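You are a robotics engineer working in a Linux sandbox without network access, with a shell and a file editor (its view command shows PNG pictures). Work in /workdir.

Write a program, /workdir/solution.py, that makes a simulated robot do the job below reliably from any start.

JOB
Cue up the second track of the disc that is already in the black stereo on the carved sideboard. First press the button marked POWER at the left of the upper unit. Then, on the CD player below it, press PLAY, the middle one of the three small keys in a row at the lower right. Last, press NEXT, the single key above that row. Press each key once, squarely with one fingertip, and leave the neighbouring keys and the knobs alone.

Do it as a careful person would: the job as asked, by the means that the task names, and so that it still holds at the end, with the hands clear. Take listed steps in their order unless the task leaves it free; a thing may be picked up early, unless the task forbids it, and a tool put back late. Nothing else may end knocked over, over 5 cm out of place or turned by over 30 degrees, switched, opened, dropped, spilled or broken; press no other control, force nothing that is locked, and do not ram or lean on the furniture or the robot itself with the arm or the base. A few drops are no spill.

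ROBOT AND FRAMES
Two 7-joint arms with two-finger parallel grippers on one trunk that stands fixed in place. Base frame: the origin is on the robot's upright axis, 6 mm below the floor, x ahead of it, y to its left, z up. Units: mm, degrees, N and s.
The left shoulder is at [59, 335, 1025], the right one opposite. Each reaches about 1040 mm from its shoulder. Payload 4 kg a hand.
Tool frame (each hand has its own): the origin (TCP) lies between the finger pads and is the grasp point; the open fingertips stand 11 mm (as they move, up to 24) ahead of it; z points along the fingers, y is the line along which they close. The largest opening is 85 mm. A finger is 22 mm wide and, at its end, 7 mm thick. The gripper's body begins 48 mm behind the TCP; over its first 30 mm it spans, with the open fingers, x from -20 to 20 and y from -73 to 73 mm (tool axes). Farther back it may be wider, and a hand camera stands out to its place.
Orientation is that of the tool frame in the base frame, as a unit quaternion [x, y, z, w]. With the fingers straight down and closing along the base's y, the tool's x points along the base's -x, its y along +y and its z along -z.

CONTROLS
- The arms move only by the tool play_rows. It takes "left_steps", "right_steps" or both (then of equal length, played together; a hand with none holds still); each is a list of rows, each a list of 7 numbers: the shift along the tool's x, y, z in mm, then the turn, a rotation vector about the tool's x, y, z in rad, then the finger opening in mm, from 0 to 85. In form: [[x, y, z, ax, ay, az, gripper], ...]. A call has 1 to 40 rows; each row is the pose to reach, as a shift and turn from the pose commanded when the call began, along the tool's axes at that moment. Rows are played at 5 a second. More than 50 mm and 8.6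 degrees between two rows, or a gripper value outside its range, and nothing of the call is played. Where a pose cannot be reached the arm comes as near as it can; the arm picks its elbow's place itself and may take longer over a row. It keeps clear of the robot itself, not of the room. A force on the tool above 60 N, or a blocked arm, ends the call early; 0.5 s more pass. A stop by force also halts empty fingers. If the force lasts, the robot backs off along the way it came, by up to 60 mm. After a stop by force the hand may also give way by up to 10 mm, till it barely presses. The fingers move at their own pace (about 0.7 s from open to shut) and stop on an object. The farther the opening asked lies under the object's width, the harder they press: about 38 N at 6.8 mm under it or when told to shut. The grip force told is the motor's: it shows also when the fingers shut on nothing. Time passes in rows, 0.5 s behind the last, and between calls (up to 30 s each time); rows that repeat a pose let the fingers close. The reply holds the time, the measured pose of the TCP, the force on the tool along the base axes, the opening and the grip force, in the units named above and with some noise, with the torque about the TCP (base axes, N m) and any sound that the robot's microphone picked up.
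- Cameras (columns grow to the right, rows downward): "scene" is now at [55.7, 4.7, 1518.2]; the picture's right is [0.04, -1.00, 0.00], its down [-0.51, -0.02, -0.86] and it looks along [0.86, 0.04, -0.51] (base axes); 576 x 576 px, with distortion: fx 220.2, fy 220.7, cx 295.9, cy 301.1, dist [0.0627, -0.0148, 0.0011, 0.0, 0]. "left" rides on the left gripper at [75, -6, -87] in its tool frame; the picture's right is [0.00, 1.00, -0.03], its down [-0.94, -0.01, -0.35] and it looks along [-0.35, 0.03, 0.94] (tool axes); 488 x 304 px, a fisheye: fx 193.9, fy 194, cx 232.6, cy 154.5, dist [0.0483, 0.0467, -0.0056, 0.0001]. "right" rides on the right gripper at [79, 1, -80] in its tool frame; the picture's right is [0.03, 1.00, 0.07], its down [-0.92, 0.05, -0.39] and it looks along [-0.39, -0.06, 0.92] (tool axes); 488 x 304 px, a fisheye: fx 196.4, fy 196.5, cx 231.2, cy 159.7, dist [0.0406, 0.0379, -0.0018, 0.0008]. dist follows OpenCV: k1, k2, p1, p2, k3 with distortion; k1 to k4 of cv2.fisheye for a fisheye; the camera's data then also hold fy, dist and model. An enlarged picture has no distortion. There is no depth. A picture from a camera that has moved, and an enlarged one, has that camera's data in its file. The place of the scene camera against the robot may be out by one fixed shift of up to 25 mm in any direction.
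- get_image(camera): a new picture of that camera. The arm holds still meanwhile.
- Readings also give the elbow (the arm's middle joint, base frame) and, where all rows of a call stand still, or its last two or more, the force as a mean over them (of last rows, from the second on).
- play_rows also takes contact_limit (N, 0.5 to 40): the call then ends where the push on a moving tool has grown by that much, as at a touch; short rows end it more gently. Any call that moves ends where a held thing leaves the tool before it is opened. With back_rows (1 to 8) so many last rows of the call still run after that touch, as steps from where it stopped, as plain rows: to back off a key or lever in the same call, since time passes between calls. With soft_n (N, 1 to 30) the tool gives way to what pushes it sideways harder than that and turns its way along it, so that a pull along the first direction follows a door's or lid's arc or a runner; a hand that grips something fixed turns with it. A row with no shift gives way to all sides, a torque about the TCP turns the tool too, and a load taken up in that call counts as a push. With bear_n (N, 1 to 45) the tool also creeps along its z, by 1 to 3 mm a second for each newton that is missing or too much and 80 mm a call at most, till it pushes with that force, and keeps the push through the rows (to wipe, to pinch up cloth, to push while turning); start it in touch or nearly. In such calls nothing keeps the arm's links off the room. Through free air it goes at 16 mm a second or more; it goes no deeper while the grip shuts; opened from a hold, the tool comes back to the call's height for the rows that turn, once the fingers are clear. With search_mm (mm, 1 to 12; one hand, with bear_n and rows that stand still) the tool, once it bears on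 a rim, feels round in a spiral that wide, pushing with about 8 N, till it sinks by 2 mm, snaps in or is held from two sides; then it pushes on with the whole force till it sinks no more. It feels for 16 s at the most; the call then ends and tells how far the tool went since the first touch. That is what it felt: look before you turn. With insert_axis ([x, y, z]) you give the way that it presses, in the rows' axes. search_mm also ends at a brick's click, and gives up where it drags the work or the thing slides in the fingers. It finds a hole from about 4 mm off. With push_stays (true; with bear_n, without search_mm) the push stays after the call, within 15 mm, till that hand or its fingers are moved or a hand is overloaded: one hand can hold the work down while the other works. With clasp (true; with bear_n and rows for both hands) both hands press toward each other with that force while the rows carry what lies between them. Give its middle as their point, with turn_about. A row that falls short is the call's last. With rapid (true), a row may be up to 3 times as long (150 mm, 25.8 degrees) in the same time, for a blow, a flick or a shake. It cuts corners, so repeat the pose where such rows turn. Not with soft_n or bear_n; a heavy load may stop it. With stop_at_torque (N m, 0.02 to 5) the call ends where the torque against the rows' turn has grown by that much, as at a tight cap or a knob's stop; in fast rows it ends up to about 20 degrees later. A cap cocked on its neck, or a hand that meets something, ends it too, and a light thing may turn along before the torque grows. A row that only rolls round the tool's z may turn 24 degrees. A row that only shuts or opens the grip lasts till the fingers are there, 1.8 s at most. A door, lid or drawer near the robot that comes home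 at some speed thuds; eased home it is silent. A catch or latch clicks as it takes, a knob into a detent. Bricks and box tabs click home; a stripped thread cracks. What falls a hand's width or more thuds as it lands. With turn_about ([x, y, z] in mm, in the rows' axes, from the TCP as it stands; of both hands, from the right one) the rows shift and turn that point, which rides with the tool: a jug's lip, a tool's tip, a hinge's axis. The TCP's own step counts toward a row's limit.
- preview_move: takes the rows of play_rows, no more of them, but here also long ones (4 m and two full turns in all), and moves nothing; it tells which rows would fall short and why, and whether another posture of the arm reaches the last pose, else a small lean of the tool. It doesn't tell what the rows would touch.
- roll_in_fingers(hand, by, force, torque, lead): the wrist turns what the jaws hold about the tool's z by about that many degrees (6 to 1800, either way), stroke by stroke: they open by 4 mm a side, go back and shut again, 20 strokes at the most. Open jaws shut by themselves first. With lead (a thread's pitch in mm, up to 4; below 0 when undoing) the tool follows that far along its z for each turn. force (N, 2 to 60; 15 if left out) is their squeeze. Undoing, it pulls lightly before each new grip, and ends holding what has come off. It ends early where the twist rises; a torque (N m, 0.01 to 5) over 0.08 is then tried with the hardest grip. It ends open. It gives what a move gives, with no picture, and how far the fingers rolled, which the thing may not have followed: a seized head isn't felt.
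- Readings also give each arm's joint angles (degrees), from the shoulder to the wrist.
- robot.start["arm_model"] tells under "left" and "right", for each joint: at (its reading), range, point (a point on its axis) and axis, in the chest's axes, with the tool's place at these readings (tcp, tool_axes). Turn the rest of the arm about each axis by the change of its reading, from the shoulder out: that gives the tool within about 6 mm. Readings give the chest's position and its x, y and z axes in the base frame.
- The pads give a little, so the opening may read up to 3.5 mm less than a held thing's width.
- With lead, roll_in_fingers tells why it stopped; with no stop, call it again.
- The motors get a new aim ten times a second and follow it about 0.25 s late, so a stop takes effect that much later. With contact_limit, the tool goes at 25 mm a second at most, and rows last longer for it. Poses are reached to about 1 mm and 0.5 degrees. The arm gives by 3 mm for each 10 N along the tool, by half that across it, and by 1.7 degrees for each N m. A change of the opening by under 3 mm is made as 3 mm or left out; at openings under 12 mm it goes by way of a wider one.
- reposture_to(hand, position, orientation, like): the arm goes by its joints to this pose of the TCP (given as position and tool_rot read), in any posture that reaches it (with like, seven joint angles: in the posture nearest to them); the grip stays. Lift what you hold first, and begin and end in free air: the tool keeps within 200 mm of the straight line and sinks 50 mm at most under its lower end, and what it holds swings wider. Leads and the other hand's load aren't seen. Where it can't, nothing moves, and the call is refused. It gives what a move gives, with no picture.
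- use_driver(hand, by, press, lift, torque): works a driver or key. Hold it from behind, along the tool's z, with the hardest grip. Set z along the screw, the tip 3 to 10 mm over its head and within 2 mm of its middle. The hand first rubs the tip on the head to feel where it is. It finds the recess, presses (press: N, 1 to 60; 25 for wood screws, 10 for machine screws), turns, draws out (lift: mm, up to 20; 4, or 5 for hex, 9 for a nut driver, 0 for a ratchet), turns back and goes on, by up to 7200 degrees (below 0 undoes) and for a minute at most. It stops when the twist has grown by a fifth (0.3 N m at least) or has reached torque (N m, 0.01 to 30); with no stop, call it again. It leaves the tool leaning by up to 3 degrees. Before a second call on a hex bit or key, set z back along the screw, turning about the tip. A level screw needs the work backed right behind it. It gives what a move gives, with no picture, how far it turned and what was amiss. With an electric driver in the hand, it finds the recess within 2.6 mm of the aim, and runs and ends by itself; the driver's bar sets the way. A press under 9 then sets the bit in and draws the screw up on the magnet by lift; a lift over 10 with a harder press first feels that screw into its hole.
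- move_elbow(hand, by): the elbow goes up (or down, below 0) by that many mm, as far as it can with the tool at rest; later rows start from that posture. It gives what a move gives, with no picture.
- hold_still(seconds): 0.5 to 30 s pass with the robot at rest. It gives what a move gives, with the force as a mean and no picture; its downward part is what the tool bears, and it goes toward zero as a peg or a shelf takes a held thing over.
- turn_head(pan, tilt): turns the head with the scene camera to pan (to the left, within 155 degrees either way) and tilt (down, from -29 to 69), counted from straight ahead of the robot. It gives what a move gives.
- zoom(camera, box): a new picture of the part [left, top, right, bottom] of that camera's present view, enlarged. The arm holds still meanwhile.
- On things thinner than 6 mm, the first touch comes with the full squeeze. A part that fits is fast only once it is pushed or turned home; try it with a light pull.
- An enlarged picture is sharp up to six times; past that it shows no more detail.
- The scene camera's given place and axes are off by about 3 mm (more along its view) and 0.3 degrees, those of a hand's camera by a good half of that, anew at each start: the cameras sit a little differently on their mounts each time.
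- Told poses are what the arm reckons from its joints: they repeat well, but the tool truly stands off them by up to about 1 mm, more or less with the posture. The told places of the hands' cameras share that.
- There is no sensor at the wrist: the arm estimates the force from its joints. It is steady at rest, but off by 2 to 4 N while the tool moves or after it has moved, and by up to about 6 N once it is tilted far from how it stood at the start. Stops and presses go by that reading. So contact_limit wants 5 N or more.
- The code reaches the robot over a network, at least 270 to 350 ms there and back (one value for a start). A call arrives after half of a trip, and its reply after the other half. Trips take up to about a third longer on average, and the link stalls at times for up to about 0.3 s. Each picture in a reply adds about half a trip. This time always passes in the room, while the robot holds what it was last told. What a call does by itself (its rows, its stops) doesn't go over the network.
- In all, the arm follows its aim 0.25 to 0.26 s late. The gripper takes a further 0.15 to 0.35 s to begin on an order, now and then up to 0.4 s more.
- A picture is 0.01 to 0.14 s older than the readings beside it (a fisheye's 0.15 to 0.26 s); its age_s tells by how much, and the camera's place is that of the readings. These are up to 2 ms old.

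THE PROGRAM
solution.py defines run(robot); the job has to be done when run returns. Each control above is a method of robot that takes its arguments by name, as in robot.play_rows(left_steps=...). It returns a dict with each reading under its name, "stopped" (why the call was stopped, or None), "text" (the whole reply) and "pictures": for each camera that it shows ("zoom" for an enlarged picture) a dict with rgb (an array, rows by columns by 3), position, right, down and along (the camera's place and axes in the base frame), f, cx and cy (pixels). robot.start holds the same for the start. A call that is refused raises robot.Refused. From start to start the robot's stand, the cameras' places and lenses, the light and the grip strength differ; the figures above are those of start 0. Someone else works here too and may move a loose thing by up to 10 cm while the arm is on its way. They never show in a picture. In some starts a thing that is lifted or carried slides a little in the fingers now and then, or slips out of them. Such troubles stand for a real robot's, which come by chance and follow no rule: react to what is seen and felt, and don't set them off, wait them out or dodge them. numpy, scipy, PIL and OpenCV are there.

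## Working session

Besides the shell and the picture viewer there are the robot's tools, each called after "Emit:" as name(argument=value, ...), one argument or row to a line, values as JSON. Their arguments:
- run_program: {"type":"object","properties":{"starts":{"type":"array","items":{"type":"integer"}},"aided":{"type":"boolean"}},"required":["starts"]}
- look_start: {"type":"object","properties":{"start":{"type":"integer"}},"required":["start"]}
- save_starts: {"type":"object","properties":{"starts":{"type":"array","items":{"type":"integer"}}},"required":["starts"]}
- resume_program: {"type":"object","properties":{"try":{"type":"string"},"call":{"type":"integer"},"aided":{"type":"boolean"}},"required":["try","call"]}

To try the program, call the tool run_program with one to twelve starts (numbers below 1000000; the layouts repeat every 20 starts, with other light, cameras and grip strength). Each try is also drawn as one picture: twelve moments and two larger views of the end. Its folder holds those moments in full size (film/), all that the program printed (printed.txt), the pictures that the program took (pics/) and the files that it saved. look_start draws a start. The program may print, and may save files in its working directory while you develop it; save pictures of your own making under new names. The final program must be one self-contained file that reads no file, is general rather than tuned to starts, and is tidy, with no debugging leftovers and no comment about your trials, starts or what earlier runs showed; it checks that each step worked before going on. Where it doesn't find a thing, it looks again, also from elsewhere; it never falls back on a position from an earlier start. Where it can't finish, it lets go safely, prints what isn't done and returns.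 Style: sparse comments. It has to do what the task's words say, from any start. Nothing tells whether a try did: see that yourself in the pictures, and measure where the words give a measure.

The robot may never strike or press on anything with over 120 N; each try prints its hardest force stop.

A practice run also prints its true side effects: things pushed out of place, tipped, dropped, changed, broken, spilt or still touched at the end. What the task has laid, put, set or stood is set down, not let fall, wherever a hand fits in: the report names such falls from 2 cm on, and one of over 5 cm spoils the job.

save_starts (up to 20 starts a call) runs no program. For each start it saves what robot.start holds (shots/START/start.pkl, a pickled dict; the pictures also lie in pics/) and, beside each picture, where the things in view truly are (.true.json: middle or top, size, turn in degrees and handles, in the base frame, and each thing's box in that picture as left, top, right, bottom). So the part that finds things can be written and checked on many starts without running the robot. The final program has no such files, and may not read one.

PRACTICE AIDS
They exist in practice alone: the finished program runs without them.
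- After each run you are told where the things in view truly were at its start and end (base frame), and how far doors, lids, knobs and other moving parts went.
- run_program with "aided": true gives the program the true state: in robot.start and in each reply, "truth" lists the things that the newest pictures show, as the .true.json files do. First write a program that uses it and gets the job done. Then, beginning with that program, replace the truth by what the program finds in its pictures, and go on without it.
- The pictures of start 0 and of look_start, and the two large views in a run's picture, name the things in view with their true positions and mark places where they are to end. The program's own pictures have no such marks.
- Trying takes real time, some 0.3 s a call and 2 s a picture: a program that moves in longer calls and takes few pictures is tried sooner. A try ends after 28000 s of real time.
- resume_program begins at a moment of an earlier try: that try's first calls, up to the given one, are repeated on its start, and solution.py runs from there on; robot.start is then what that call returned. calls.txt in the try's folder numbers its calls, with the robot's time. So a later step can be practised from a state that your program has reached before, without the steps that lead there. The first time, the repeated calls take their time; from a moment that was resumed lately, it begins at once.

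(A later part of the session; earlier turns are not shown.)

View /workdir/m_end11.png

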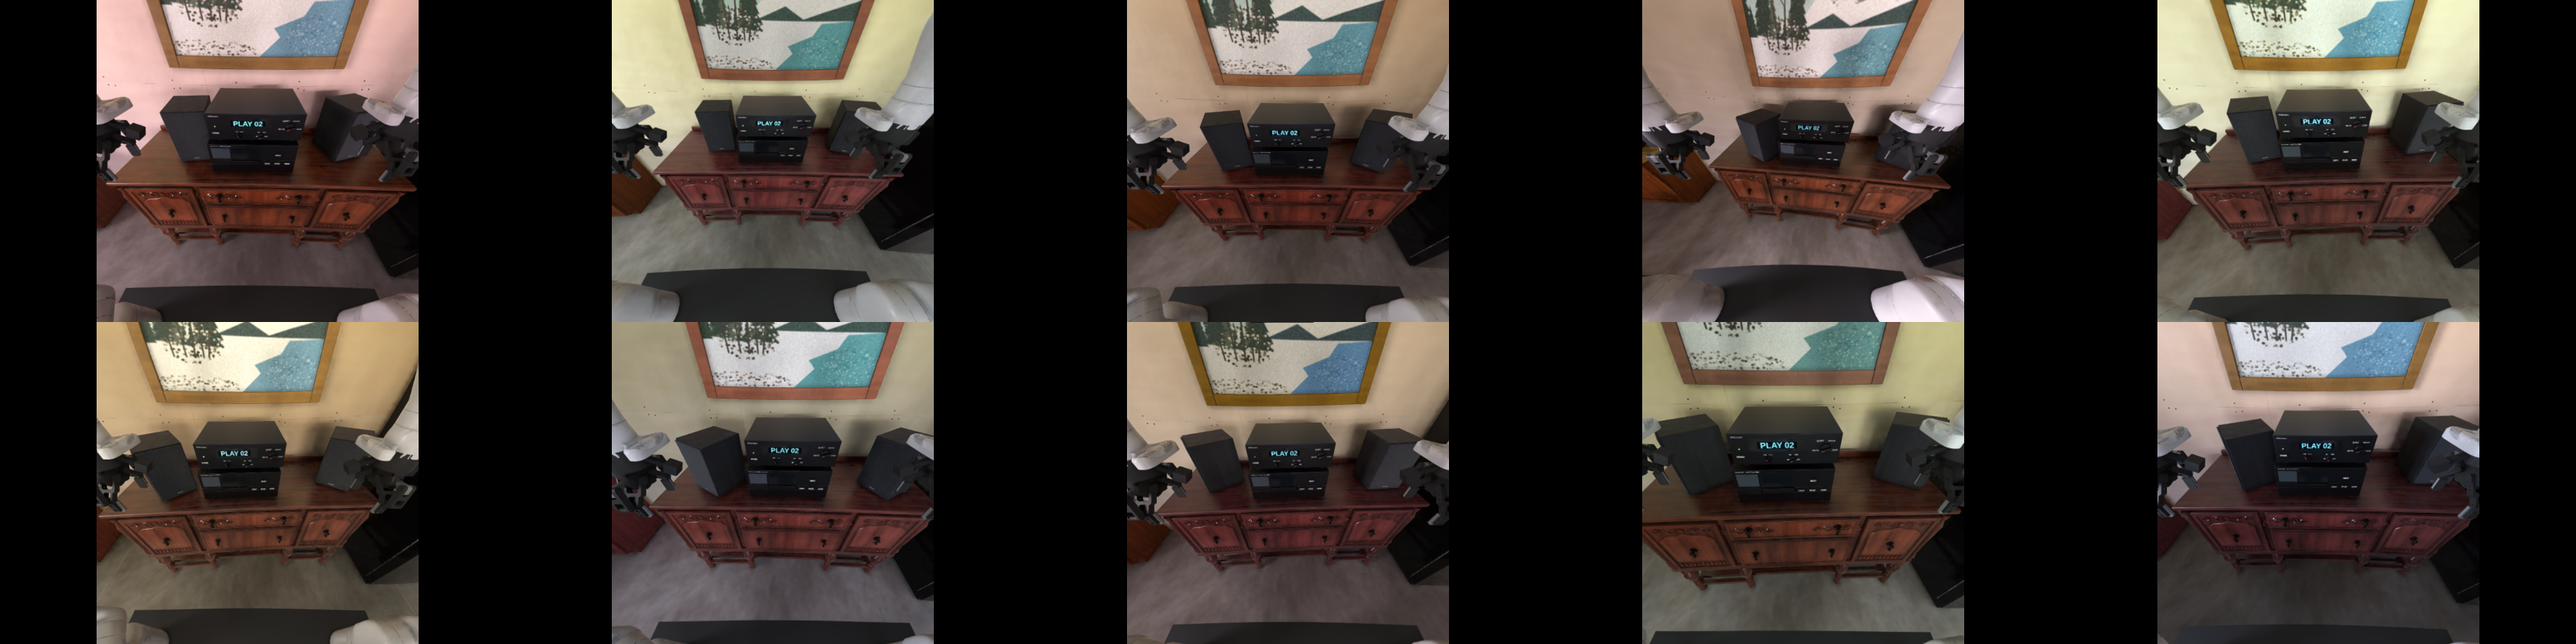

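View /workdir/m_end10.png

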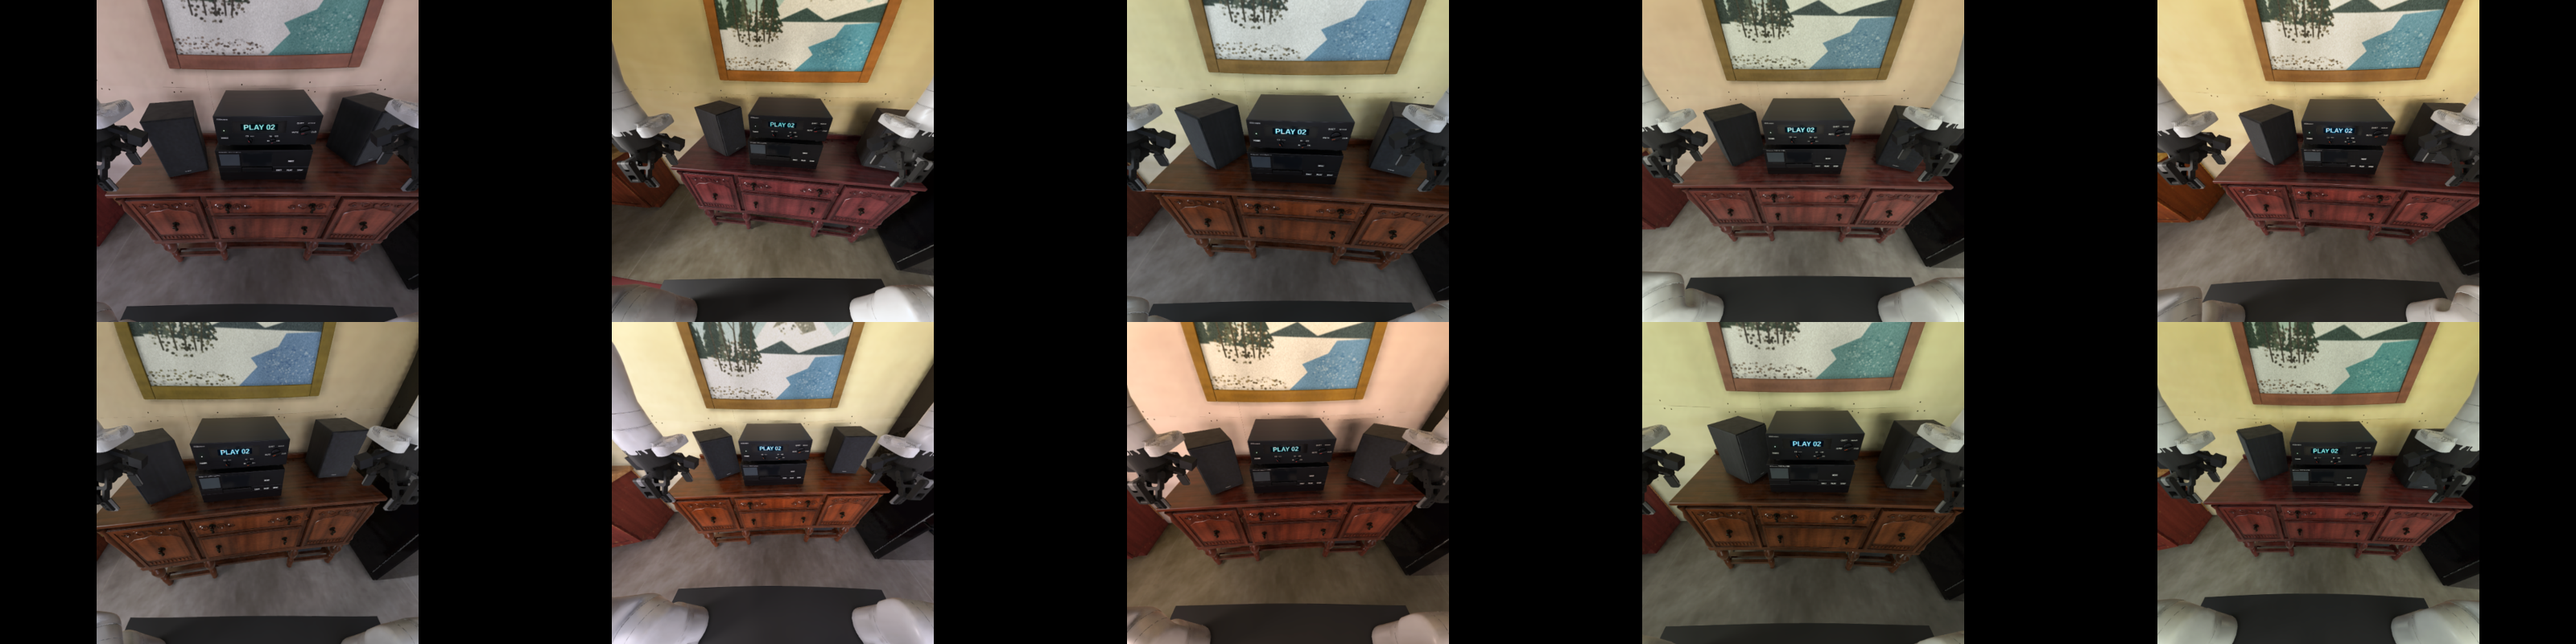

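Emit:
run_program(
  starts=[48213,730561,9924,561877,204905,888310,67742,315038,999115,142606,456783,27059],
)

```text
start 48213: the program ran to its end; ended at 135 s after 69 calls; force stops 0; side effects: none; picture: runs/012_start48213/film.png
truly, at the start (base frame, mm): receiver power button middle [708.0, 79.0, 1140.0], slid to -0.0 (shut 0.0, open 4.0); play button middle [657.0, -207.0, 975.0], slid to -0.0 (shut 0.0, open 4.0); next track button middle [657.0, -207.0, 1030.0], slid to -0.0 (shut 0.0, open 4.0); source knob middle [691.0, -25.0, 1127.0], turned to 0.0 degrees (shut 0.0, open 60.0); volume knob middle [666.0, -249.0, 1170.0], turned to 0.0 degrees (shut 0.0, open 210.0); tuning knob middle [680.0, -124.0, 1127.0], turned to 0.0 degrees (shut 0.0, open 210.0); stop button middle [651.0, -257.0, 975.0], slid to -0.0 (shut 0.0, open 4.0)
truly, at the end (base frame, mm): receiver power button middle [708.0, 79.0, 1140.0], slid to -0.0 (shut 0.0, open 4.0); play button middle [657.0, -207.0, 975.0], slid to -0.0 (shut 0.0, open 4.0); next track button middle [657.0, -207.0, 1030.0], slid to -0.0 (shut 0.0, open 4.0); volume knob middle [666.0, -249.0, 1170.0], turned to 0.0 degrees (shut 0.0, open 210.0); stop button middle [651.0, -257.0, 975.0], slid to -0.0 (shut 0.0, open 4.0); tuning knob middle [680.0, -124.0, 1127.0], turned to 0.0 degrees (shut 0.0, open 210.0); eject button middle [662.0, -158.0, 975.0], slid to -0.0 (shut 0.0, open 4.0)
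truly, parts that move: receiver power button slides from 0 (shut) to 4 (open) mm: -0 at the start, -0 to 2.8 on the way, -0 at the end; play button slides from 0 (shut) to 4 (open) mm: -0 at the start, -0 to 3.4 on the way, -0 at the end; next track button slides from 0 (shut) to 4 (open) mm: -0 at the start, -0 to 3 on the way, -0 at the end; source knob turns from 0 (shut) to 60 (open) degrees: 0 at the start, 0 to 0 on the way, 0 at the end; volume knob turns from 0 (shut) to 210 (open) degrees: 0 at the start, 0 to 0 on the way, 0 at the end; tuning knob turns from 0 (shut) to 210 (open) degrees: 0 at the start, 0 to 0 on the way, 0 at the end; stop button slides from 0 (shut) to 4 (open) mm: -0 at the start, -0 to -0 on the way, -0 at the end; eject button slides from 0 (shut) to 4 (open) mm: -0 at the start, -0 to -0 on the way, -0 at the end
POWER: click, display STOP
PLAY: click, display PLAY 01
NEXT: click, display PLAY 02
The second track is cued.

start 730561: the program ran to its end; ended at 131 s after 67 calls; force stops 0; side effects: none; picture: runs/012_start730561/film.png
truly, at the start (base frame, mm): receiver power button middle [708.0, 94.0, 1159.0], slid to -0.0 (shut 0.0, open 4.0); play button middle [655.0, -192.0, 994.0], slid to -0.0 (shut 0.0, open 4.0); next track button middle [655.0, -192.0, 1049.0], slid to -0.0 (shut 0.0, open 4.0); volume knob middle [664.0, -234.0, 1189.0], turned to 0.0 degrees (shut 0.0, open 210.0); tuning knob middle [679.0, -109.0, 1146.0], turned to 0.0 degrees (shut 0.0, open 210.0); source knob middle [690.0, -10.0, 1146.0], turned to 0.0 degrees (shut 0.0, open 60.0); stop button middle [649.0, -242.0, 994.0], slid to -0.0 (shut 0.0, open 4.0); eject button middle [661.0, -143.0, 994.0], slid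 to -0.0 (shut 0.0, open 4.0)
truly, at the end (base frame, mm): receiver power button middle [708.0, 94.0, 1159.0], slid to -0.0 (shut 0.0, open 4.0); play button middle [655.0, -192.0, 994.0], slid to -0.0 (shut 0.0, open 4.0); next track button middle [655.0, -192.0, 1049.0], slid to -0.0 (shut 0.0, open 4.0); volume knob middle [664.0, -234.0, 1189.0], turned to 0.0 degrees (shut 0.0, open 210.0); stop button middle [649.0, -242.0, 994.0], slid to -0.0 (shut 0.0, open 4.0); tuning knob middle [679.0, -109.0, 1146.0], turned to 0.0 degrees (shut 0.0, open 210.0); eject button middle [661.0, -143.0, 994.0], slid to -0.0 (shut 0.0, open 4.0)
truly, parts that move: receiver power button slides from 0 (shut) to 4 (open) mm: -0 at the start, -0 to 2.6 on the way, -0 at the end; play button slides from 0 (shut) to 4 (open) mm: -0 at the start, -0 to 2.5 on the way, -0 at the end; next track button slides from 0 (shut) to 4 (open) mm: -0 at the start, -0 to 3.4 on the way, -0 at the end; volume knob turns from 0 (shut) to 210 (open) degrees: 0 at the start, 0 to 0 on the way, 0 at the end; tuning knob turns from 0 (shut) to 210 (open) degrees: 0 at the start, 0 to 0 on the way, 0 at the end; source knob turns from 0 (shut) to 60 (open) degrees: 0 at the start, 0 to 0 on the way, 0 at the end; stop button slides from 0 (shut) to 4 (open) mm: -0 at the start, -0 to -0 on the way, -0 at the end; eject button slides from 0 (shut) to 4 (open) mm: -0 at the start, -0 to -0 on the way, -0 at the end
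POWER: click, display STOP
PLAY: click, display PLAY 01
NEXT: click, display PLAY 02
The second track is cued.

start 9924: the program ran to its end; ended at 146 s after 67 calls; force stops 0; side effects: none; picture: runs/012_start9924/film.png
truly, at the start (base frame, mm): receiver power button middle [616.0, 70.0, 1159.0], slid to -0.0 (shut 0.0, open 4.0); play button middle [580.0, -218.0, 994.0], slid to -0.0 (shut 0.0, open 4.0); next track button middle [580.0, -218.0, 1049.0], slid to -0.0 (shut 0.0, open 4.0); tuning knob middle [598.0, -134.0, 1146.0], turned to 0.0 degrees (shut 0.0, open 210.0); source knob middle [604.0, -34.0, 1146.0], turned to 0.0 degrees (shut 0.0, open 60.0); eject button middle [582.0, -168.0, 994.0], slid to -0.0 (shut 0.0, open 4.0); stop button middle [577.0, -268.0, 994.0], slid to -0.0 (shut 0.0, open 4.0)
truly, at the end (base frame, mm): receiver power button middle [616.0, 70.0, 1159.0], slid to -0.0 (shut 0.0, open 4.0); play button middle [580.0, -218.0, 994.0], slid to -0.0 (shut 0.0, open 4.0); next track button middle [580.0, -218.0, 1049.0], slid to -0.0 (shut 0.0, open 4.0); volume knob middle [591.0, -259.0, 1189.0], turned to 0.0 degrees (shut 0.0, open 210.0); stop button middle [577.0, -268.0, 994.0], slid to -0.0 (shut 0.0, open 4.0); tuning knob middle [598.0, -134.0, 1146.0], turned to 0.0 degrees (shut 0.0, open 210.0); eject button middle [582.0, -168.0, 994.0], slid to -0.0 (shut 0.0, open 4.0); source knob middle [604.0, -34.0, 1146.0], turned to 0.0 degrees (shut 0.0, open 60.0)
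truly, parts that move: receiver power button slides from 0 (shut) to 4 (open) mm: -0 at the start, -0 to 4 on the way, -0 at the end; play button slides from 0 (shut) to 4 (open) mm: -0 at the start, -0 to 3 on the way, -0 at the end; next track button slides from 0 (shut) to 4 (open) mm: -0 at the start, -0 to 2.5 on the way, -0 at the end; tuning knob turns from 0 (shut) to 210 (open) degrees: 0 at the start, 0 to 0 on the way, 0 at the end; source knob turns from 0 (shut) to 60 (open) degrees: 0 at the start, 0 to 0 on the way, 0 at the end; eject button slides from 0 (shut) to 4 (open) mm: -0 at the start, -0 to -0 on the way, -0 at the end; stop button slides from 0 (shut) to 4 (open) mm: -0 at the start, -0 to -0 on the way, -0 at the end; volume knob turns from 0 (shut) to 210 (open) degrees: 0 at the start, 0 to 0 on the way, 0 at the end
POWER: click, display STOP
PLAY: click, display PLAY 01
NEXT: click, display PLAY 02
The second track is cued.

start 561877: the program ran to its end; ended at 132 s after 67 calls; force stops 0; side effects: none; picture: runs/012_start561877/film.png
truly, at the start (base frame, mm): receiver power button middle [685.0, 188.0, 1150.0], slid to -0.0 (shut 0.0, open 4.0); play button middle [679.0, -103.0, 985.0], slid to -0.0 (shut 0.0, open 4.0); next track button middle [679.0, -103.0, 1040.0], slid to -0.0 (shut 0.0, open 4.0); volume knob middle [694.0, -142.0, 1180.0], turned to 0.0 degrees (shut 0.0, open 210.0); source knob middle [684.0, 83.0, 1137.0], turned to 0.0 degrees (shut 0.0, open 60.0); tuning knob middle [688.0, -17.0, 1137.0], turned to 0.0 degrees (shut 0.0, open 210.0); stop button middle [681.0, -153.0, 985.0], slid to -0.0 (shut 0.0, open 4.0)
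truly, at the end (base frame, mm): receiver power button middle [685.0, 188.0, 1150.0], slid to -0.0 (shut 0.0, open 4.0); play button middle [679.0, -103.0, 985.0], slid to -0.0 (shut 0.0, open 4.0); next track button middle [679.0, -103.0, 1040.0], slid to -0.0 (shut 0.0, open 4.0); volume knob middle [694.0, -142.0, 1180.0], turned to 0.0 degrees (shut 0.0, open 210.0); source knob middle [684.0, 83.0, 1137.0], turned to 0.0 degrees (shut 0.0, open 60.0)
truly, parts that move: receiver power button slides from 0 (shut) to 4 (open) mm: -0 at the start, -0 to 3.5 on the way, -0 at the end; play button slides from 0 (shut) to 4 (open) mm: -0 at the start, -0 to 3.4 on the way, -0 at the end; next track button slides from 0 (shut) to 4 (open) mm: -0 at the start, -0 to 2.1 on the way, -0 at the end; volume knob turns from 0 (shut) to 210 (open) degrees: 0 at the start, 0 to 0 on the way, 0 at the end; source knob turns from 0 (shut) to 60 (open) degrees: 0 at the start, 0 to 0 on the way, 0 at the end; tuning knob turns from 0 (shut) to 210 (open) degrees: 0 at the start, 0 to 0 on the way, 0 at the end; stop button slides from 0 (shut) to 4 (open) mm: -0 at the start, -0 to -0 on the way, -0 at the end; disc tray slides from 0 (shut) to 150 (open) mm: 0 at the start, 0 to 0 on the way, 0 at the end
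POWER: click, display STOP
PLAY: click, display PLAY 01
NEXT: click, display PLAY 02
The second track is cued.

start 204905: the program ran to its end; ended at 149 s after 70 calls; force stops 0; side effects: none; picture: runs/012_start204905/film.png
truly, at the start (base frame, mm): receiver power button middle [611.0, 227.0, 1143.0], slid to -0.0 (shut 0.0, open 4.0); play button middle [625.0, -64.0, 978.0], slid to -0.0 (shut 0.0, open 4.0); next track button middle [625.0, -64.0, 1033.0], slid to -0.0 (shut 0.0, open 4.0); volume knob middle [644.0, -102.0, 1173.0], turned to 0.0 degrees (shut 0.0, open 210.0); tuning knob middle [629.0, 22.0, 1130.0], turned to 0.0 degrees (shut 0.0, open 210.0); stop button middle [631.0, -113.0, 978.0], slid to -0.0 (shut 0.0, open 4.0); source knob middle [617.0, 122.0, 1130.0], turned to 0.0 degrees (shut 0.0, open 60.0); eject button middle [619.0, -14.0, 978.0], slid to -0.0 (shut 0.0, open 4.0)
truly, at the end (base frame, mm): receiver power button middle [611.0, 227.0, 1143.0], slid to -0.0 (shut 0.0, open 4.0); play button middle [625.0, -64.0, 978.0], slid to -0.0 (shut 0.0, open 4.0); next track button middle [625.0, -64.0, 1033.0], slid to -0.0 (shut 0.0, open 4.0); source knob middle [617.0, 122.0, 1130.0], turned to 0.0 degrees (shut 0.0, open 60.0); volume knob middle [644.0, -102.0, 1173.0], turned to 0.0 degrees (shut 0.0, open 210.0); tuning knob middle [629.0, 22.0, 1130.0], turned to 0.0 degrees (shut 0.0, open 210.0); stop button middle [631.0, -113.0, 978.0], slid to -0.0 (shut 0.0, open 4.0)
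truly, parts that move: receiver power button slides from 0 (shut) to 4 (open) mm: -0 at the start, -0 to 3.3 on the way, -0 at the end; play button slides from 0 (shut) to 4 (open) mm: -0 at the start, -0 to 3.9 on the way, -0 at the end; next track button slides from 0 (shut) to 4 (open) mm: -0 at the start, -0 to 2.6 on the way, -0 at the end; volume knob turns from 0 (shut) to 210 (open) degrees: 0 at the start, 0 to 0 on the way, 0 at the end; tuning knob turns from 0 (shut) to 210 (open) degrees: 0 at the start, 0 to 0 on the way, 0 at the end; stop button slides from 0 (shut) to 4 (open) mm: -0 at the start, -0 to -0 on the way, -0 at the end; source knob turns from 0 (shut) to 60 (open) degrees: 0 at the start, 0 to 0 on the way, 0 at the end; eject button slides from 0 (shut) to 4 (open) mm: -0 at the start, -0 to -0 on the way, -0 at the end
POWER: click, display STOP
PLAY: click, display PLAY 01
NEXT: click, display PLAY 02
The second track is cued.

start 888310: the program ran to its end; ended at 142 s after 67 calls; force stops 0; side effects: none; picture: runs/012_start888310/film.png
truly, at the start (base frame, mm): receiver power button middle [607.0, 162.0, 1145.0], slid to -0.0 (shut 0.0, open 4.0); play button middle [583.0, -127.0, 980.0], slid to -0.0 (shut 0.0, open 4.0); next track button middle [583.0, -127.0, 1035.0], slid to -0.0 (shut 0.0, open 4.0); volume knob middle [596.0, -168.0, 1175.0], turned to 0.0 degrees (shut 0.0, open 210.0); tuning knob middle [598.0, -43.0, 1132.0], turned to 0.0 degrees (shut 0.0, open 210.0); stop button middle [582.0, -177.0, 980.0], slid to -0.0 (shut 0.0, open 4.0); source knob middle [599.0, 57.0, 1132.0], turned to 0.0 degrees (shut 0.0, open 60.0); eject button middle [584.0, -77.0, 980.0], slid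 to -0.0 (shut 0.0, open 4.0)
truly, at the end (base frame, mm): receiver power button middle [607.0, 162.0, 1145.0], slid to -0.0 (shut 0.0, open 4.0); play button middle [583.0, -127.0, 980.0], slid to -0.0 (shut 0.0, open 4.0); next track button middle [583.0, -127.0, 1035.0], slid to -0.0 (shut 0.0, open 4.0); volume knob middle [596.0, -168.0, 1175.0], turned to 0.0 degrees (shut 0.0, open 210.0); stop button middle [582.0, -177.0, 980.0], slid to -0.0 (shut 0.0, open 4.0); source knob middle [599.0, 57.0, 1132.0], turned to 0.0 degrees (shut 0.0, open 60.0); tuning knob middle [598.0, -43.0, 1132.0], turned to 0.0 degrees (shut 0.0, open 210.0); eject button middle [584.0, -77.0, 980.0], slid to -0.0 (shut 0.0, open 4.0)
truly, parts that move: receiver power button slides from 0 (shut) to 4 (open) mm: -0 at the start, -0 to 2.4 on the way, -0 at the end; play button slides from 0 (shut) to 4 (open) mm: -0 at the start, -0 to 3.4 on the way, -0 at the end; next track button slides from 0 (shut) to 4 (open) mm: -0 at the start, -0 to 3.1 on the way, -0 at the end; volume knob turns from 0 (shut) to 210 (open) degrees: 0 at the start, 0 to 0 on the way, 0 at the end; tuning knob turns from 0 (shut) to 210 (open) degrees: 0 at the start, 0 to 0 on the way, 0 at the end; stop button slides from 0 (shut) to 4 (open) mm: -0 at the start, -0 to -0 on the way, -0 at the end; source knob turns from 0 (shut) to 60 (open) degrees: 0 at the start, 0 to 0 on the way, 0 at the end; eject button slides from 0 (shut) to 4 (open) mm: -0 at the start, -0 to -0 on the way, -0 at the end
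POWER: click, display STOP
PLAY: click, display PLAY 01
NEXT: click, display PLAY 02
The second track is cued.

start 67742: the program ran to its end; ended at 142 s after 67 calls; force stops 0; side effects: none; picture: runs/012_start67742/film.png
truly, at the start (base frame, mm): receiver power button middle [619.0, 114.0, 1152.0], slid to -0.0 (shut 0.0, open 4.0); play button middle [579.0, -174.0, 987.0], slid to -0.0 (shut 0.0, open 4.0); next track button middle [579.0, -174.0, 1042.0], slid to -0.0 (shut 0.0, open 4.0); volume knob middle [591.0, -215.0, 1182.0], turned to 0.0 degrees (shut 0.0, open 210.0); tuning knob middle [599.0, -90.0, 1139.0], turned to 0.0 degrees (shut 0.0, open 210.0); source knob middle [606.0, 10.0, 1139.0], turned to 0.0 degrees (shut 0.0, open 60.0); stop button middle [576.0, -224.0, 987.0], slid to -0.0 (shut 0.0, open 4.0); eject button middle [583.0, -124.0, 987.0], slid to -0.0 (shut 0.0, open 4.0); disc tray middle [658.0, -24.0, 980.0], slid to 0.0 (shut 0.0, open 150.0)
truly, at the end (base frame, mm): receiver power button middle [619.0, 114.0, 1152.0], slid to -0.0 (shut 0.0, open 4.0); play button middle [579.0, -174.0, 987.0], slid to -0.0 (shut 0.0, open 4.0); next track button middle [579.0, -174.0, 1042.0], slid to -0.0 (shut 0.0, open 4.0); volume knob middle [591.0, -215.0, 1182.0], turned to 0.0 degrees (shut 0.0, open 210.0); stop button middle [576.0, -224.0, 987.0], slid to -0.0 (shut 0.0, open 4.0); tuning knob middle [599.0, -90.0, 1139.0], turned to 0.0 degrees (shut 0.0, open 210.0); eject button middle [583.0, -124.0, 987.0], slid to -0.0 (shut 0.0, open 4.0); source knob middle [606.0, 10.0, 1139.0], turned to 0.0 degrees (shut 0.0, open 60.0)
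truly, parts that move: receiver power button slides from 0 (shut) to 4 (open) mm: -0 at the start, -0 to 2.5 on the way, -0 at the end; play button slides from 0 (shut) to 4 (open) mm: -0 at the start, -0 to 3.5 on the way, -0 at the end; next track button slides from 0 (shut) to 4 (open) mm: -0 at the start, -0 to 3.1 on the way, -0 at the end; volume knob turns from 0 (shut) to 210 (open) degrees: 0 at the start, 0 to 0 on the way, 0 at the end; tuning knob turns from 0 (shut) to 210 (open) degrees: 0 at the start, 0 to 0 on the way, 0 at the end; source knob turns from 0 (shut) to 60 (open) degrees: 0 at the start, 0 to 0 on the way, 0 at the end; stop button slides from 0 (shut) to 4 (open) mm: -0 at the start, -0 to -0 on the way, -0 at the end; eject button slides from 0 (shut) to 4 (open) mm: -0 at the start, -0 to -0 on the way, -0 at the end
POWER: click, display STOP
PLAY: click, display PLAY 01
NEXT: click, display PLAY 02
The second track is cued.

start 315038: the program ran to its end; ended at 134 s after 69 calls; force stops 0; side effects: none; picture: runs/012_start315038/film.png
truly, at the start (base frame, mm): receiver power button middle [608.0, 209.0, 1159.0], slid to -0.0 (shut 0.0, open 4.0); play button middle [600.0, -82.0, 994.0], slid to -0.0 (shut 0.0, open 4.0); next track button middle [600.0, -82.0, 1049.0], slid to -0.0 (shut 0.0, open 4.0); volume knob middle [615.0, -121.0, 1189.0], turned to 0.0 degrees (shut 0.0, open 210.0); source knob middle [606.0, 104.0, 1146.0], turned to 0.0 degrees (shut 0.0, open 60.0); tuning knob middle [610.0, 4.0, 1146.0], turned to 0.0 degrees (shut 0.0, open 210.0); stop button middle [602.0, -132.0, 994.0], slid to -0.0 (shut 0.0, open 4.0); eject button middle [598.0, -32.0, 994.0], slid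 to -0.0 (shut 0.0, open 4.0)
truly, at the end (base frame, mm): receiver power button middle [608.0, 209.0, 1159.0], slid to -0.0 (shut 0.0, open 4.0); play button middle [600.0, -82.0, 994.0], slid to -0.0 (shut 0.0, open 4.0); next track button middle [600.0, -82.0, 1049.0], slid to -0.0 (shut 0.0, open 4.0); volume knob middle [615.0, -121.0, 1189.0], turned to 0.0 degrees (shut 0.0, open 210.0); source knob middle [606.0, 104.0, 1146.0], turned to 0.0 degrees (shut 0.0, open 60.0); stop button middle [602.0, -132.0, 994.0], slid to -0.0 (shut 0.0, open 4.0); tuning knob middle [610.0, 4.0, 1146.0], turned to 0.0 degrees (shut 0.0, open 210.0)
truly, parts that move: receiver power button slides from 0 (shut) to 4 (open) mm: -0 at the start, -0 to 2.5 on the way, -0 at the end; play button slides from 0 (shut) to 4 (open) mm: -0 at the start, -0 to 2.4 on the way, -0 at the end; next track button slides from 0 (shut) to 4 (open) mm: -0 at the start, -0 to 2.9 on the way, -0 at the end; volume knob turns from 0 (shut) to 210 (open) degrees: 0 at the start, 0 to 0 on the way, 0 at the end; source knob turns from 0 (shut) to 60 (open) degrees: 0 at the start, 0 to 0 on the way, 0 at the end; tuning knob turns from 0 (shut) to 210 (open) degrees: 0 at the start, 0 to 0 on the way, 0 at the end; stop button slides from 0 (shut) to 4 (open) mm: -0 at the start, -0 to -0 on the way, -0 at the end; eject button slides from 0 (shut) to 4 (open) mm: -0 at the start, -0 to -0 on the way, -0 at the end
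POWER: click, display STOP
PLAY: click, display PLAY 01
NEXT: click, display PLAY 02
The second track is cued.

start 999115: the program ran to its end; ended at 146 s after 66 calls; force stops 0; side effects: none; picture: runs/012_start999115/film.png
truly, at the start (base frame, mm): receiver power button middle [620.0, 224.0, 1154.0], slid to -0.0 (shut 0.0, open 4.0); play button middle [616.0, -66.0, 989.0], slid to -0.0 (shut 0.0, open 4.0); next track button middle [616.0, -66.0, 1044.0], slid to -0.0 (shut 0.0, open 4.0); volume knob middle [632.0, -106.0, 1184.0], turned to 0.0 degrees (shut 0.0, open 210.0); tuning knob middle [626.0, 19.0, 1141.0], turned to 0.0 degrees (shut 0.0, open 210.0); source knob middle [620.0, 119.0, 1141.0], turned to 0.0 degrees (shut 0.0, open 60.0); stop button middle [619.0, -116.0, 989.0], slid to -0.0 (shut 0.0, open 4.0); eject button middle [614.0, -16.0, 989.0], slid to -0.0 (shut 0.0, open 4.0)
truly, at the end (base frame, mm): receiver power button middle [620.0, 224.0, 1154.0], slid to -0.0 (shut 0.0, open 4.0); play button middle [616.0, -66.0, 989.0], slid to -0.0 (shut 0.0, open 4.0); next track button middle [616.0, -66.0, 1044.0], slid to -0.0 (shut 0.0, open 4.0); source knob middle [620.0, 119.0, 1141.0], turned to 0.0 degrees (shut 0.0, open 60.0); volume knob middle [632.0, -106.0, 1184.0], turned to 0.0 degrees (shut 0.0, open 210.0); stop button middle [619.0, -116.0, 989.0], slid to -0.0 (shut 0.0, open 4.0); tuning knob middle [626.0, 19.0, 1141.0], turned to 0.0 degrees (shut 0.0, open 210.0)
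truly, parts that move: receiver power button slides from 0 (shut) to 4 (open) mm: -0 at the start, -0 to 3.4 on the way, -0 at the end; play button slides from 0 (shut) to 4 (open) mm: -0 at the start, -0 to 2.3 on the way, -0 at the end; next track button slides from 0 (shut) to 4 (open) mm: -0 at the start, -0 to 4 on the way, -0 at the end; volume knob turns from 0 (shut) to 210 (open) degrees: 0 at the start, 0 to 0 on the way, 0 at the end; tuning knob turns from 0 (shut) to 210 (open) degrees: 0 at the start, 0 to 0 on the way, 0 at the end; source knob turns from 0 (shut) to 60 (open) degrees: 0 at the start, 0 to 0 on the way, 0 at the end; stop button slides from 0 (shut) to 4 (open) mm: -0 at the start, -0 to -0 on the way, -0 at the end; eject button slides from 0 (shut) to 4 (open) mm: -0 at the start, -0 to -0 on the way, -0 at the end
POWER: click, display STOP
PLAY: click, display PLAY 01
NEXT: click, display PLAY 02
The second track is cued.

start 142606: the program ran to its end; ended at 128 s after 65 calls; force stops 0; side effects: none; picture: runs/012_start142606/film.png
truly, at the start (base frame, mm): receiver power button middle [683.0, 195.0, 1147.0], slid to -0.0 (shut 0.0, open 4.0); play button middle [675.0, -95.0, 982.0], slid to -0.0 (shut 0.0, open 4.0); next track button middle [675.0, -95.0, 1037.0], slid to -0.0 (shut 0.0, open 4.0); volume knob middle [691.0, -135.0, 1177.0], turned to 0.0 degrees (shut 0.0, open 210.0); source knob middle [681.0, 90.0, 1134.0], turned to 0.0 degrees (shut 0.0, open 60.0); tuning knob middle [685.0, -10.0, 1134.0], turned to 0.0 degrees (shut 0.0, open 210.0); stop button middle [678.0, -145.0, 982.0], slid to -0.0 (shut 0.0, open 4.0); eject button middle [673.0, -45.0, 982.0], slid to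 -0.0 (shut 0.0, open 4.0)
truly, at the end (base frame, mm): receiver power button middle [683.0, 195.0, 1147.0], slid to -0.0 (shut 0.0, open 4.0); play button middle [675.0, -95.0, 982.0], slid to -0.0 (shut 0.0, open 4.0); next track button middle [675.0, -95.0, 1037.0], slid to -0.0 (shut 0.0, open 4.0); volume knob middle [691.0, -135.0, 1177.0], turned to 0.0 degrees (shut 0.0, open 210.0); source knob middle [681.0, 90.0, 1134.0], turned to 0.0 degrees (shut 0.0, open 60.0)
truly, parts that move: receiver power button slides from 0 (shut) to 4 (open) mm: -0 at the start, -0 to 3.3 on the way, -0 at the end; play button slides from 0 (shut) to 4 (open) mm: -0 at the start, -0 to 3.8 on the way, -0 at the end; next track button slides from 0 (shut) to 4 (open) mm: -0 at the start, -0 to 3.7 on the way, -0 at the end; volume knob turns from 0 (shut) to 210 (open) degrees: 0 at the start, 0 to 0 on the way, 0 at the end; source knob turns from 0 (shut) to 60 (open) degrees: 0 at the start, 0 to 0 on the way, 0 at the end; tuning knob turns from 0 (shut) to 210 (open) degrees: 0 at the start, 0 to 0 on the way, 0 at the end; stop button slides from 0 (shut) to 4 (open) mm: -0 at the start, -0 to -0 on the way, -0 at the end; eject button slides from 0 (shut) to 4 (open) mm: -0 at the start, -0 to -0 on the way, -0 at the end
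POWER: click, display STOP
PLAY: click, display PLAY 01
NEXT: click, display PLAY 02
The second track is cued.

start 456783: the program ran to its end; ended at 139 s after 65 calls; force stops 0; side effects: none; picture: runs/012_start456783/film.png
truly, at the start (base frame, mm): receiver power button middle [607.0, 141.0, 1155.0], slid to -0.0 (shut 0.0, open 4.0); play button middle [584.0, -149.0, 990.0], slid to -0.0 (shut 0.0, open 4.0); next track button middle [584.0, -149.0, 1045.0], slid to -0.0 (shut 0.0, open 4.0); volume knob middle [597.0, -189.0, 1185.0], turned to 0.0 degrees (shut 0.0, open 210.0); tuning knob middle [598.0, -64.0, 1142.0], turned to 0.0 degrees (shut 0.0, open 210.0); stop button middle [583.0, -199.0, 990.0], slid to -0.0 (shut 0.0, open 4.0); source knob middle [599.0, 36.0, 1142.0], turned to 0.0 degrees (shut 0.0, open 60.0); eject button middle [584.0, -99.0, 990.0], slid to -0.0 (shut 0.0, open 4.0)
truly, at the end (base frame, mm): receiver power button middle [607.0, 141.0, 1155.0], slid to -0.0 (shut 0.0, open 4.0); play button middle [584.0, -149.0, 990.0], slid to -0.0 (shut 0.0, open 4.0); next track button middle [584.0, -149.0, 1045.0], slid to -0.0 (shut 0.0, open 4.0); volume knob middle [597.0, -189.0, 1185.0], turned to 0.0 degrees (shut 0.0, open 210.0); stop button middle [583.0, -199.0, 990.0], slid to -0.0 (shut 0.0, open 4.0); tuning knob middle [598.0, -64.0, 1142.0], turned to 0.0 degrees (shut 0.0, open 210.0); source knob middle [599.0, 36.0, 1142.0], turned to 0.0 degrees (shut 0.0, open 60.0); eject button middle [584.0, -99.0, 990.0], slid to -0.0 (shut 0.0, open 4.0)
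truly, parts that move: receiver power button slides from 0 (shut) to 4 (open) mm: -0 at the start, -0 to 3.1 on the way, -0 at the end; play button slides from 0 (shut) to 4 (open) mm: -0 at the start, -0 to 2.7 on the way, -0 at the end; next track button slides from 0 (shut) to 4 (open) mm: -0 at the start, -0 to 2.8 on the way, -0 at the end; volume knob turns from 0 (shut) to 210 (open) degrees: 0 at the start, 0 to 0 on the way, 0 at the end; tuning knob turns from 0 (shut) to 210 (open) degrees: 0 at the start, 0 to 0 on the way, 0 at the end; stop button slides from 0 (shut) to 4 (open) mm: -0 at the start, -0 to -0 on the way, -0 at the end; source knob turns from 0 (shut) to 60 (open) degrees: 0 at the start, 0 to 0 on the way, 0 at the end; eject button slides from 0 (shut) to 4 (open) mm: -0 at the start, -0 to -0 on the way, -0 at the end
POWER: click, display STOP
PLAY: click, display PLAY 01
NEXT: click, display PLAY 02
The second track is cued.

start 27059: the program ran to its end; ended at 144 s after 66 calls; force stops 0; side effects: none; picture: runs/012_start27059/film.png
truly, at the start (base frame, mm): receiver power button middle [649.0, 132.0, 1154.0], slid to -0.0 (shut 0.0, open 4.0); play button middle [627.0, -158.0, 989.0], slid to -0.0 (shut 0.0, open 4.0); next track button middle [627.0, -158.0, 1044.0], slid to -0.0 (shut 0.0, open 4.0); volume knob middle [641.0, -198.0, 1184.0], turned to 0.0 degrees (shut 0.0, open 210.0); tuning knob middle [641.0, -73.0, 1141.0], turned to 0.0 degrees (shut 0.0, open 210.0); stop button middle [627.0, -208.0, 989.0], slid to -0.0 (shut 0.0, open 4.0); source knob middle [642.0, 27.0, 1141.0], turned to 0.0 degrees (shut 0.0, open 60.0); eject button middle [627.0, -108.0, 989.0], slid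 to -0.0 (shut 0.0, open 4.0)
truly, at the end (base frame, mm): receiver power button middle [649.0, 132.0, 1154.0], slid to -0.0 (shut 0.0, open 4.0); play button middle [627.0, -158.0, 989.0], slid to -0.0 (shut 0.0, open 4.0); next track button middle [627.0, -158.0, 1044.0], slid to -0.0 (shut 0.0, open 4.0); volume knob middle [641.0, -198.0, 1184.0], turned to 0.0 degrees (shut 0.0, open 210.0); stop button middle [627.0, -208.0, 989.0], slid to -0.0 (shut 0.0, open 4.0); tuning knob middle [641.0, -73.0, 1141.0], turned to 0.0 degrees (shut 0.0, open 210.0); eject button middle [627.0, -108.0, 989.0], slid to -0.0 (shut 0.0, open 4.0); source knob middle [642.0, 27.0, 1141.0], turned to 0.0 degrees (shut 0.0, open 60.0)
truly, parts that move: receiver power button slides from 0 (shut) to 4 (open) mm: -0 at the start, -0 to 2.5 on the way, -0 at the end; play button slides from 0 (shut) to 4 (open) mm: -0 at the start, -0 to 2.3 on the way, -0 at the end; next track button slides from 0 (shut) to 4 (open) mm: -0 at the start, -0 to 2.9 on the way, -0 at the end; volume knob turns from 0 (shut) to 210 (open) degrees: 0 at the start, 0 to 0 on the way, 0 at the end; tuning knob turns from 0 (shut) to 210 (open) degrees: 0 at the start, 0 to 0 on the way, 0 at the end; stop button slides from 0 (shut) to 4 (open) mm: -0 at the start, -0 to -0 on the way, -0 at the end; source knob turns from 0 (shut) to 60 (open) degrees: 0 at the start, 0 to 0 on the way, 0 at the end; eject button slides from 0 (shut) to 4 (open) mm: -0 at the start, -0 to -0 on the way, -0 at the end
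POWER: click, display STOP
PLAY: click, display PLAY 01
NEXT: click, display PLAY 02
The second track is cued.
```

```bash
cd /workdir && python3 - <<'E'
import glob
from PIL import Image
fs=[sorted(glob.glob(d+'/film/11_*.png'))[0] for d in sorted(glob.glob('runs/012_start*'))]
ims=[Image.open(f).convert('RGB').crop((120,80,520,280)).resize((640,320),Image.LANCZOS) for f in fs]
M=Image.new('RGB',(640*3,320*4))
for i,im in enumerate(ims): M.paste(im,((i%3)*640,(i//3)*320))
M.save('m_end12.png'); print(len(fs))
E
diff solution.py runs/012_start27059/solution.py && echo "final file = tested file"; grep -n "open(\|truth\|json\|pickle\|imwrite\|\.save(" solution.py || echo "no file access, no truth"
```

```text
12
final file = tested file
no file access, no truth
```

View /workdir/m_end12.png

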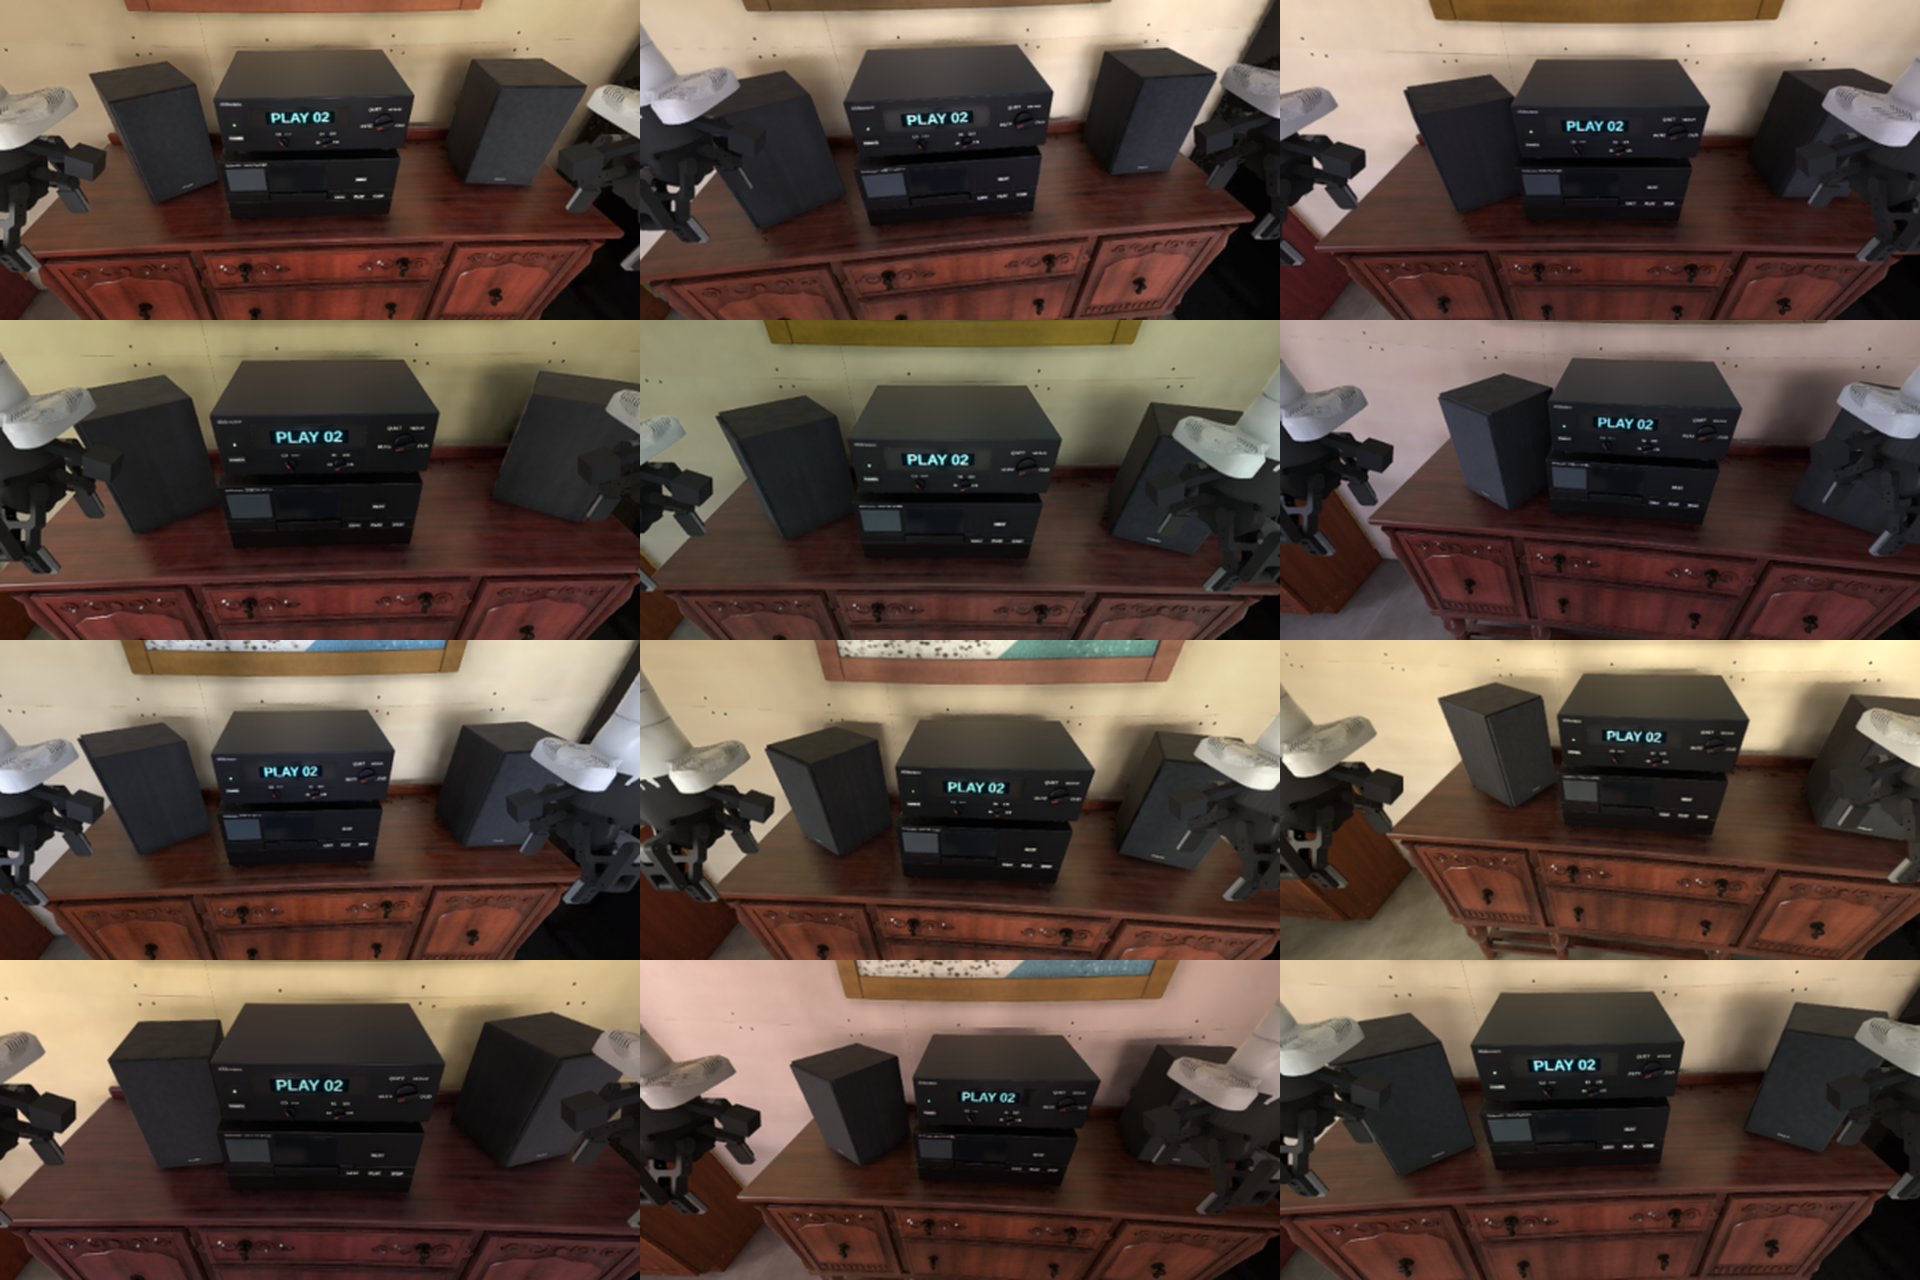

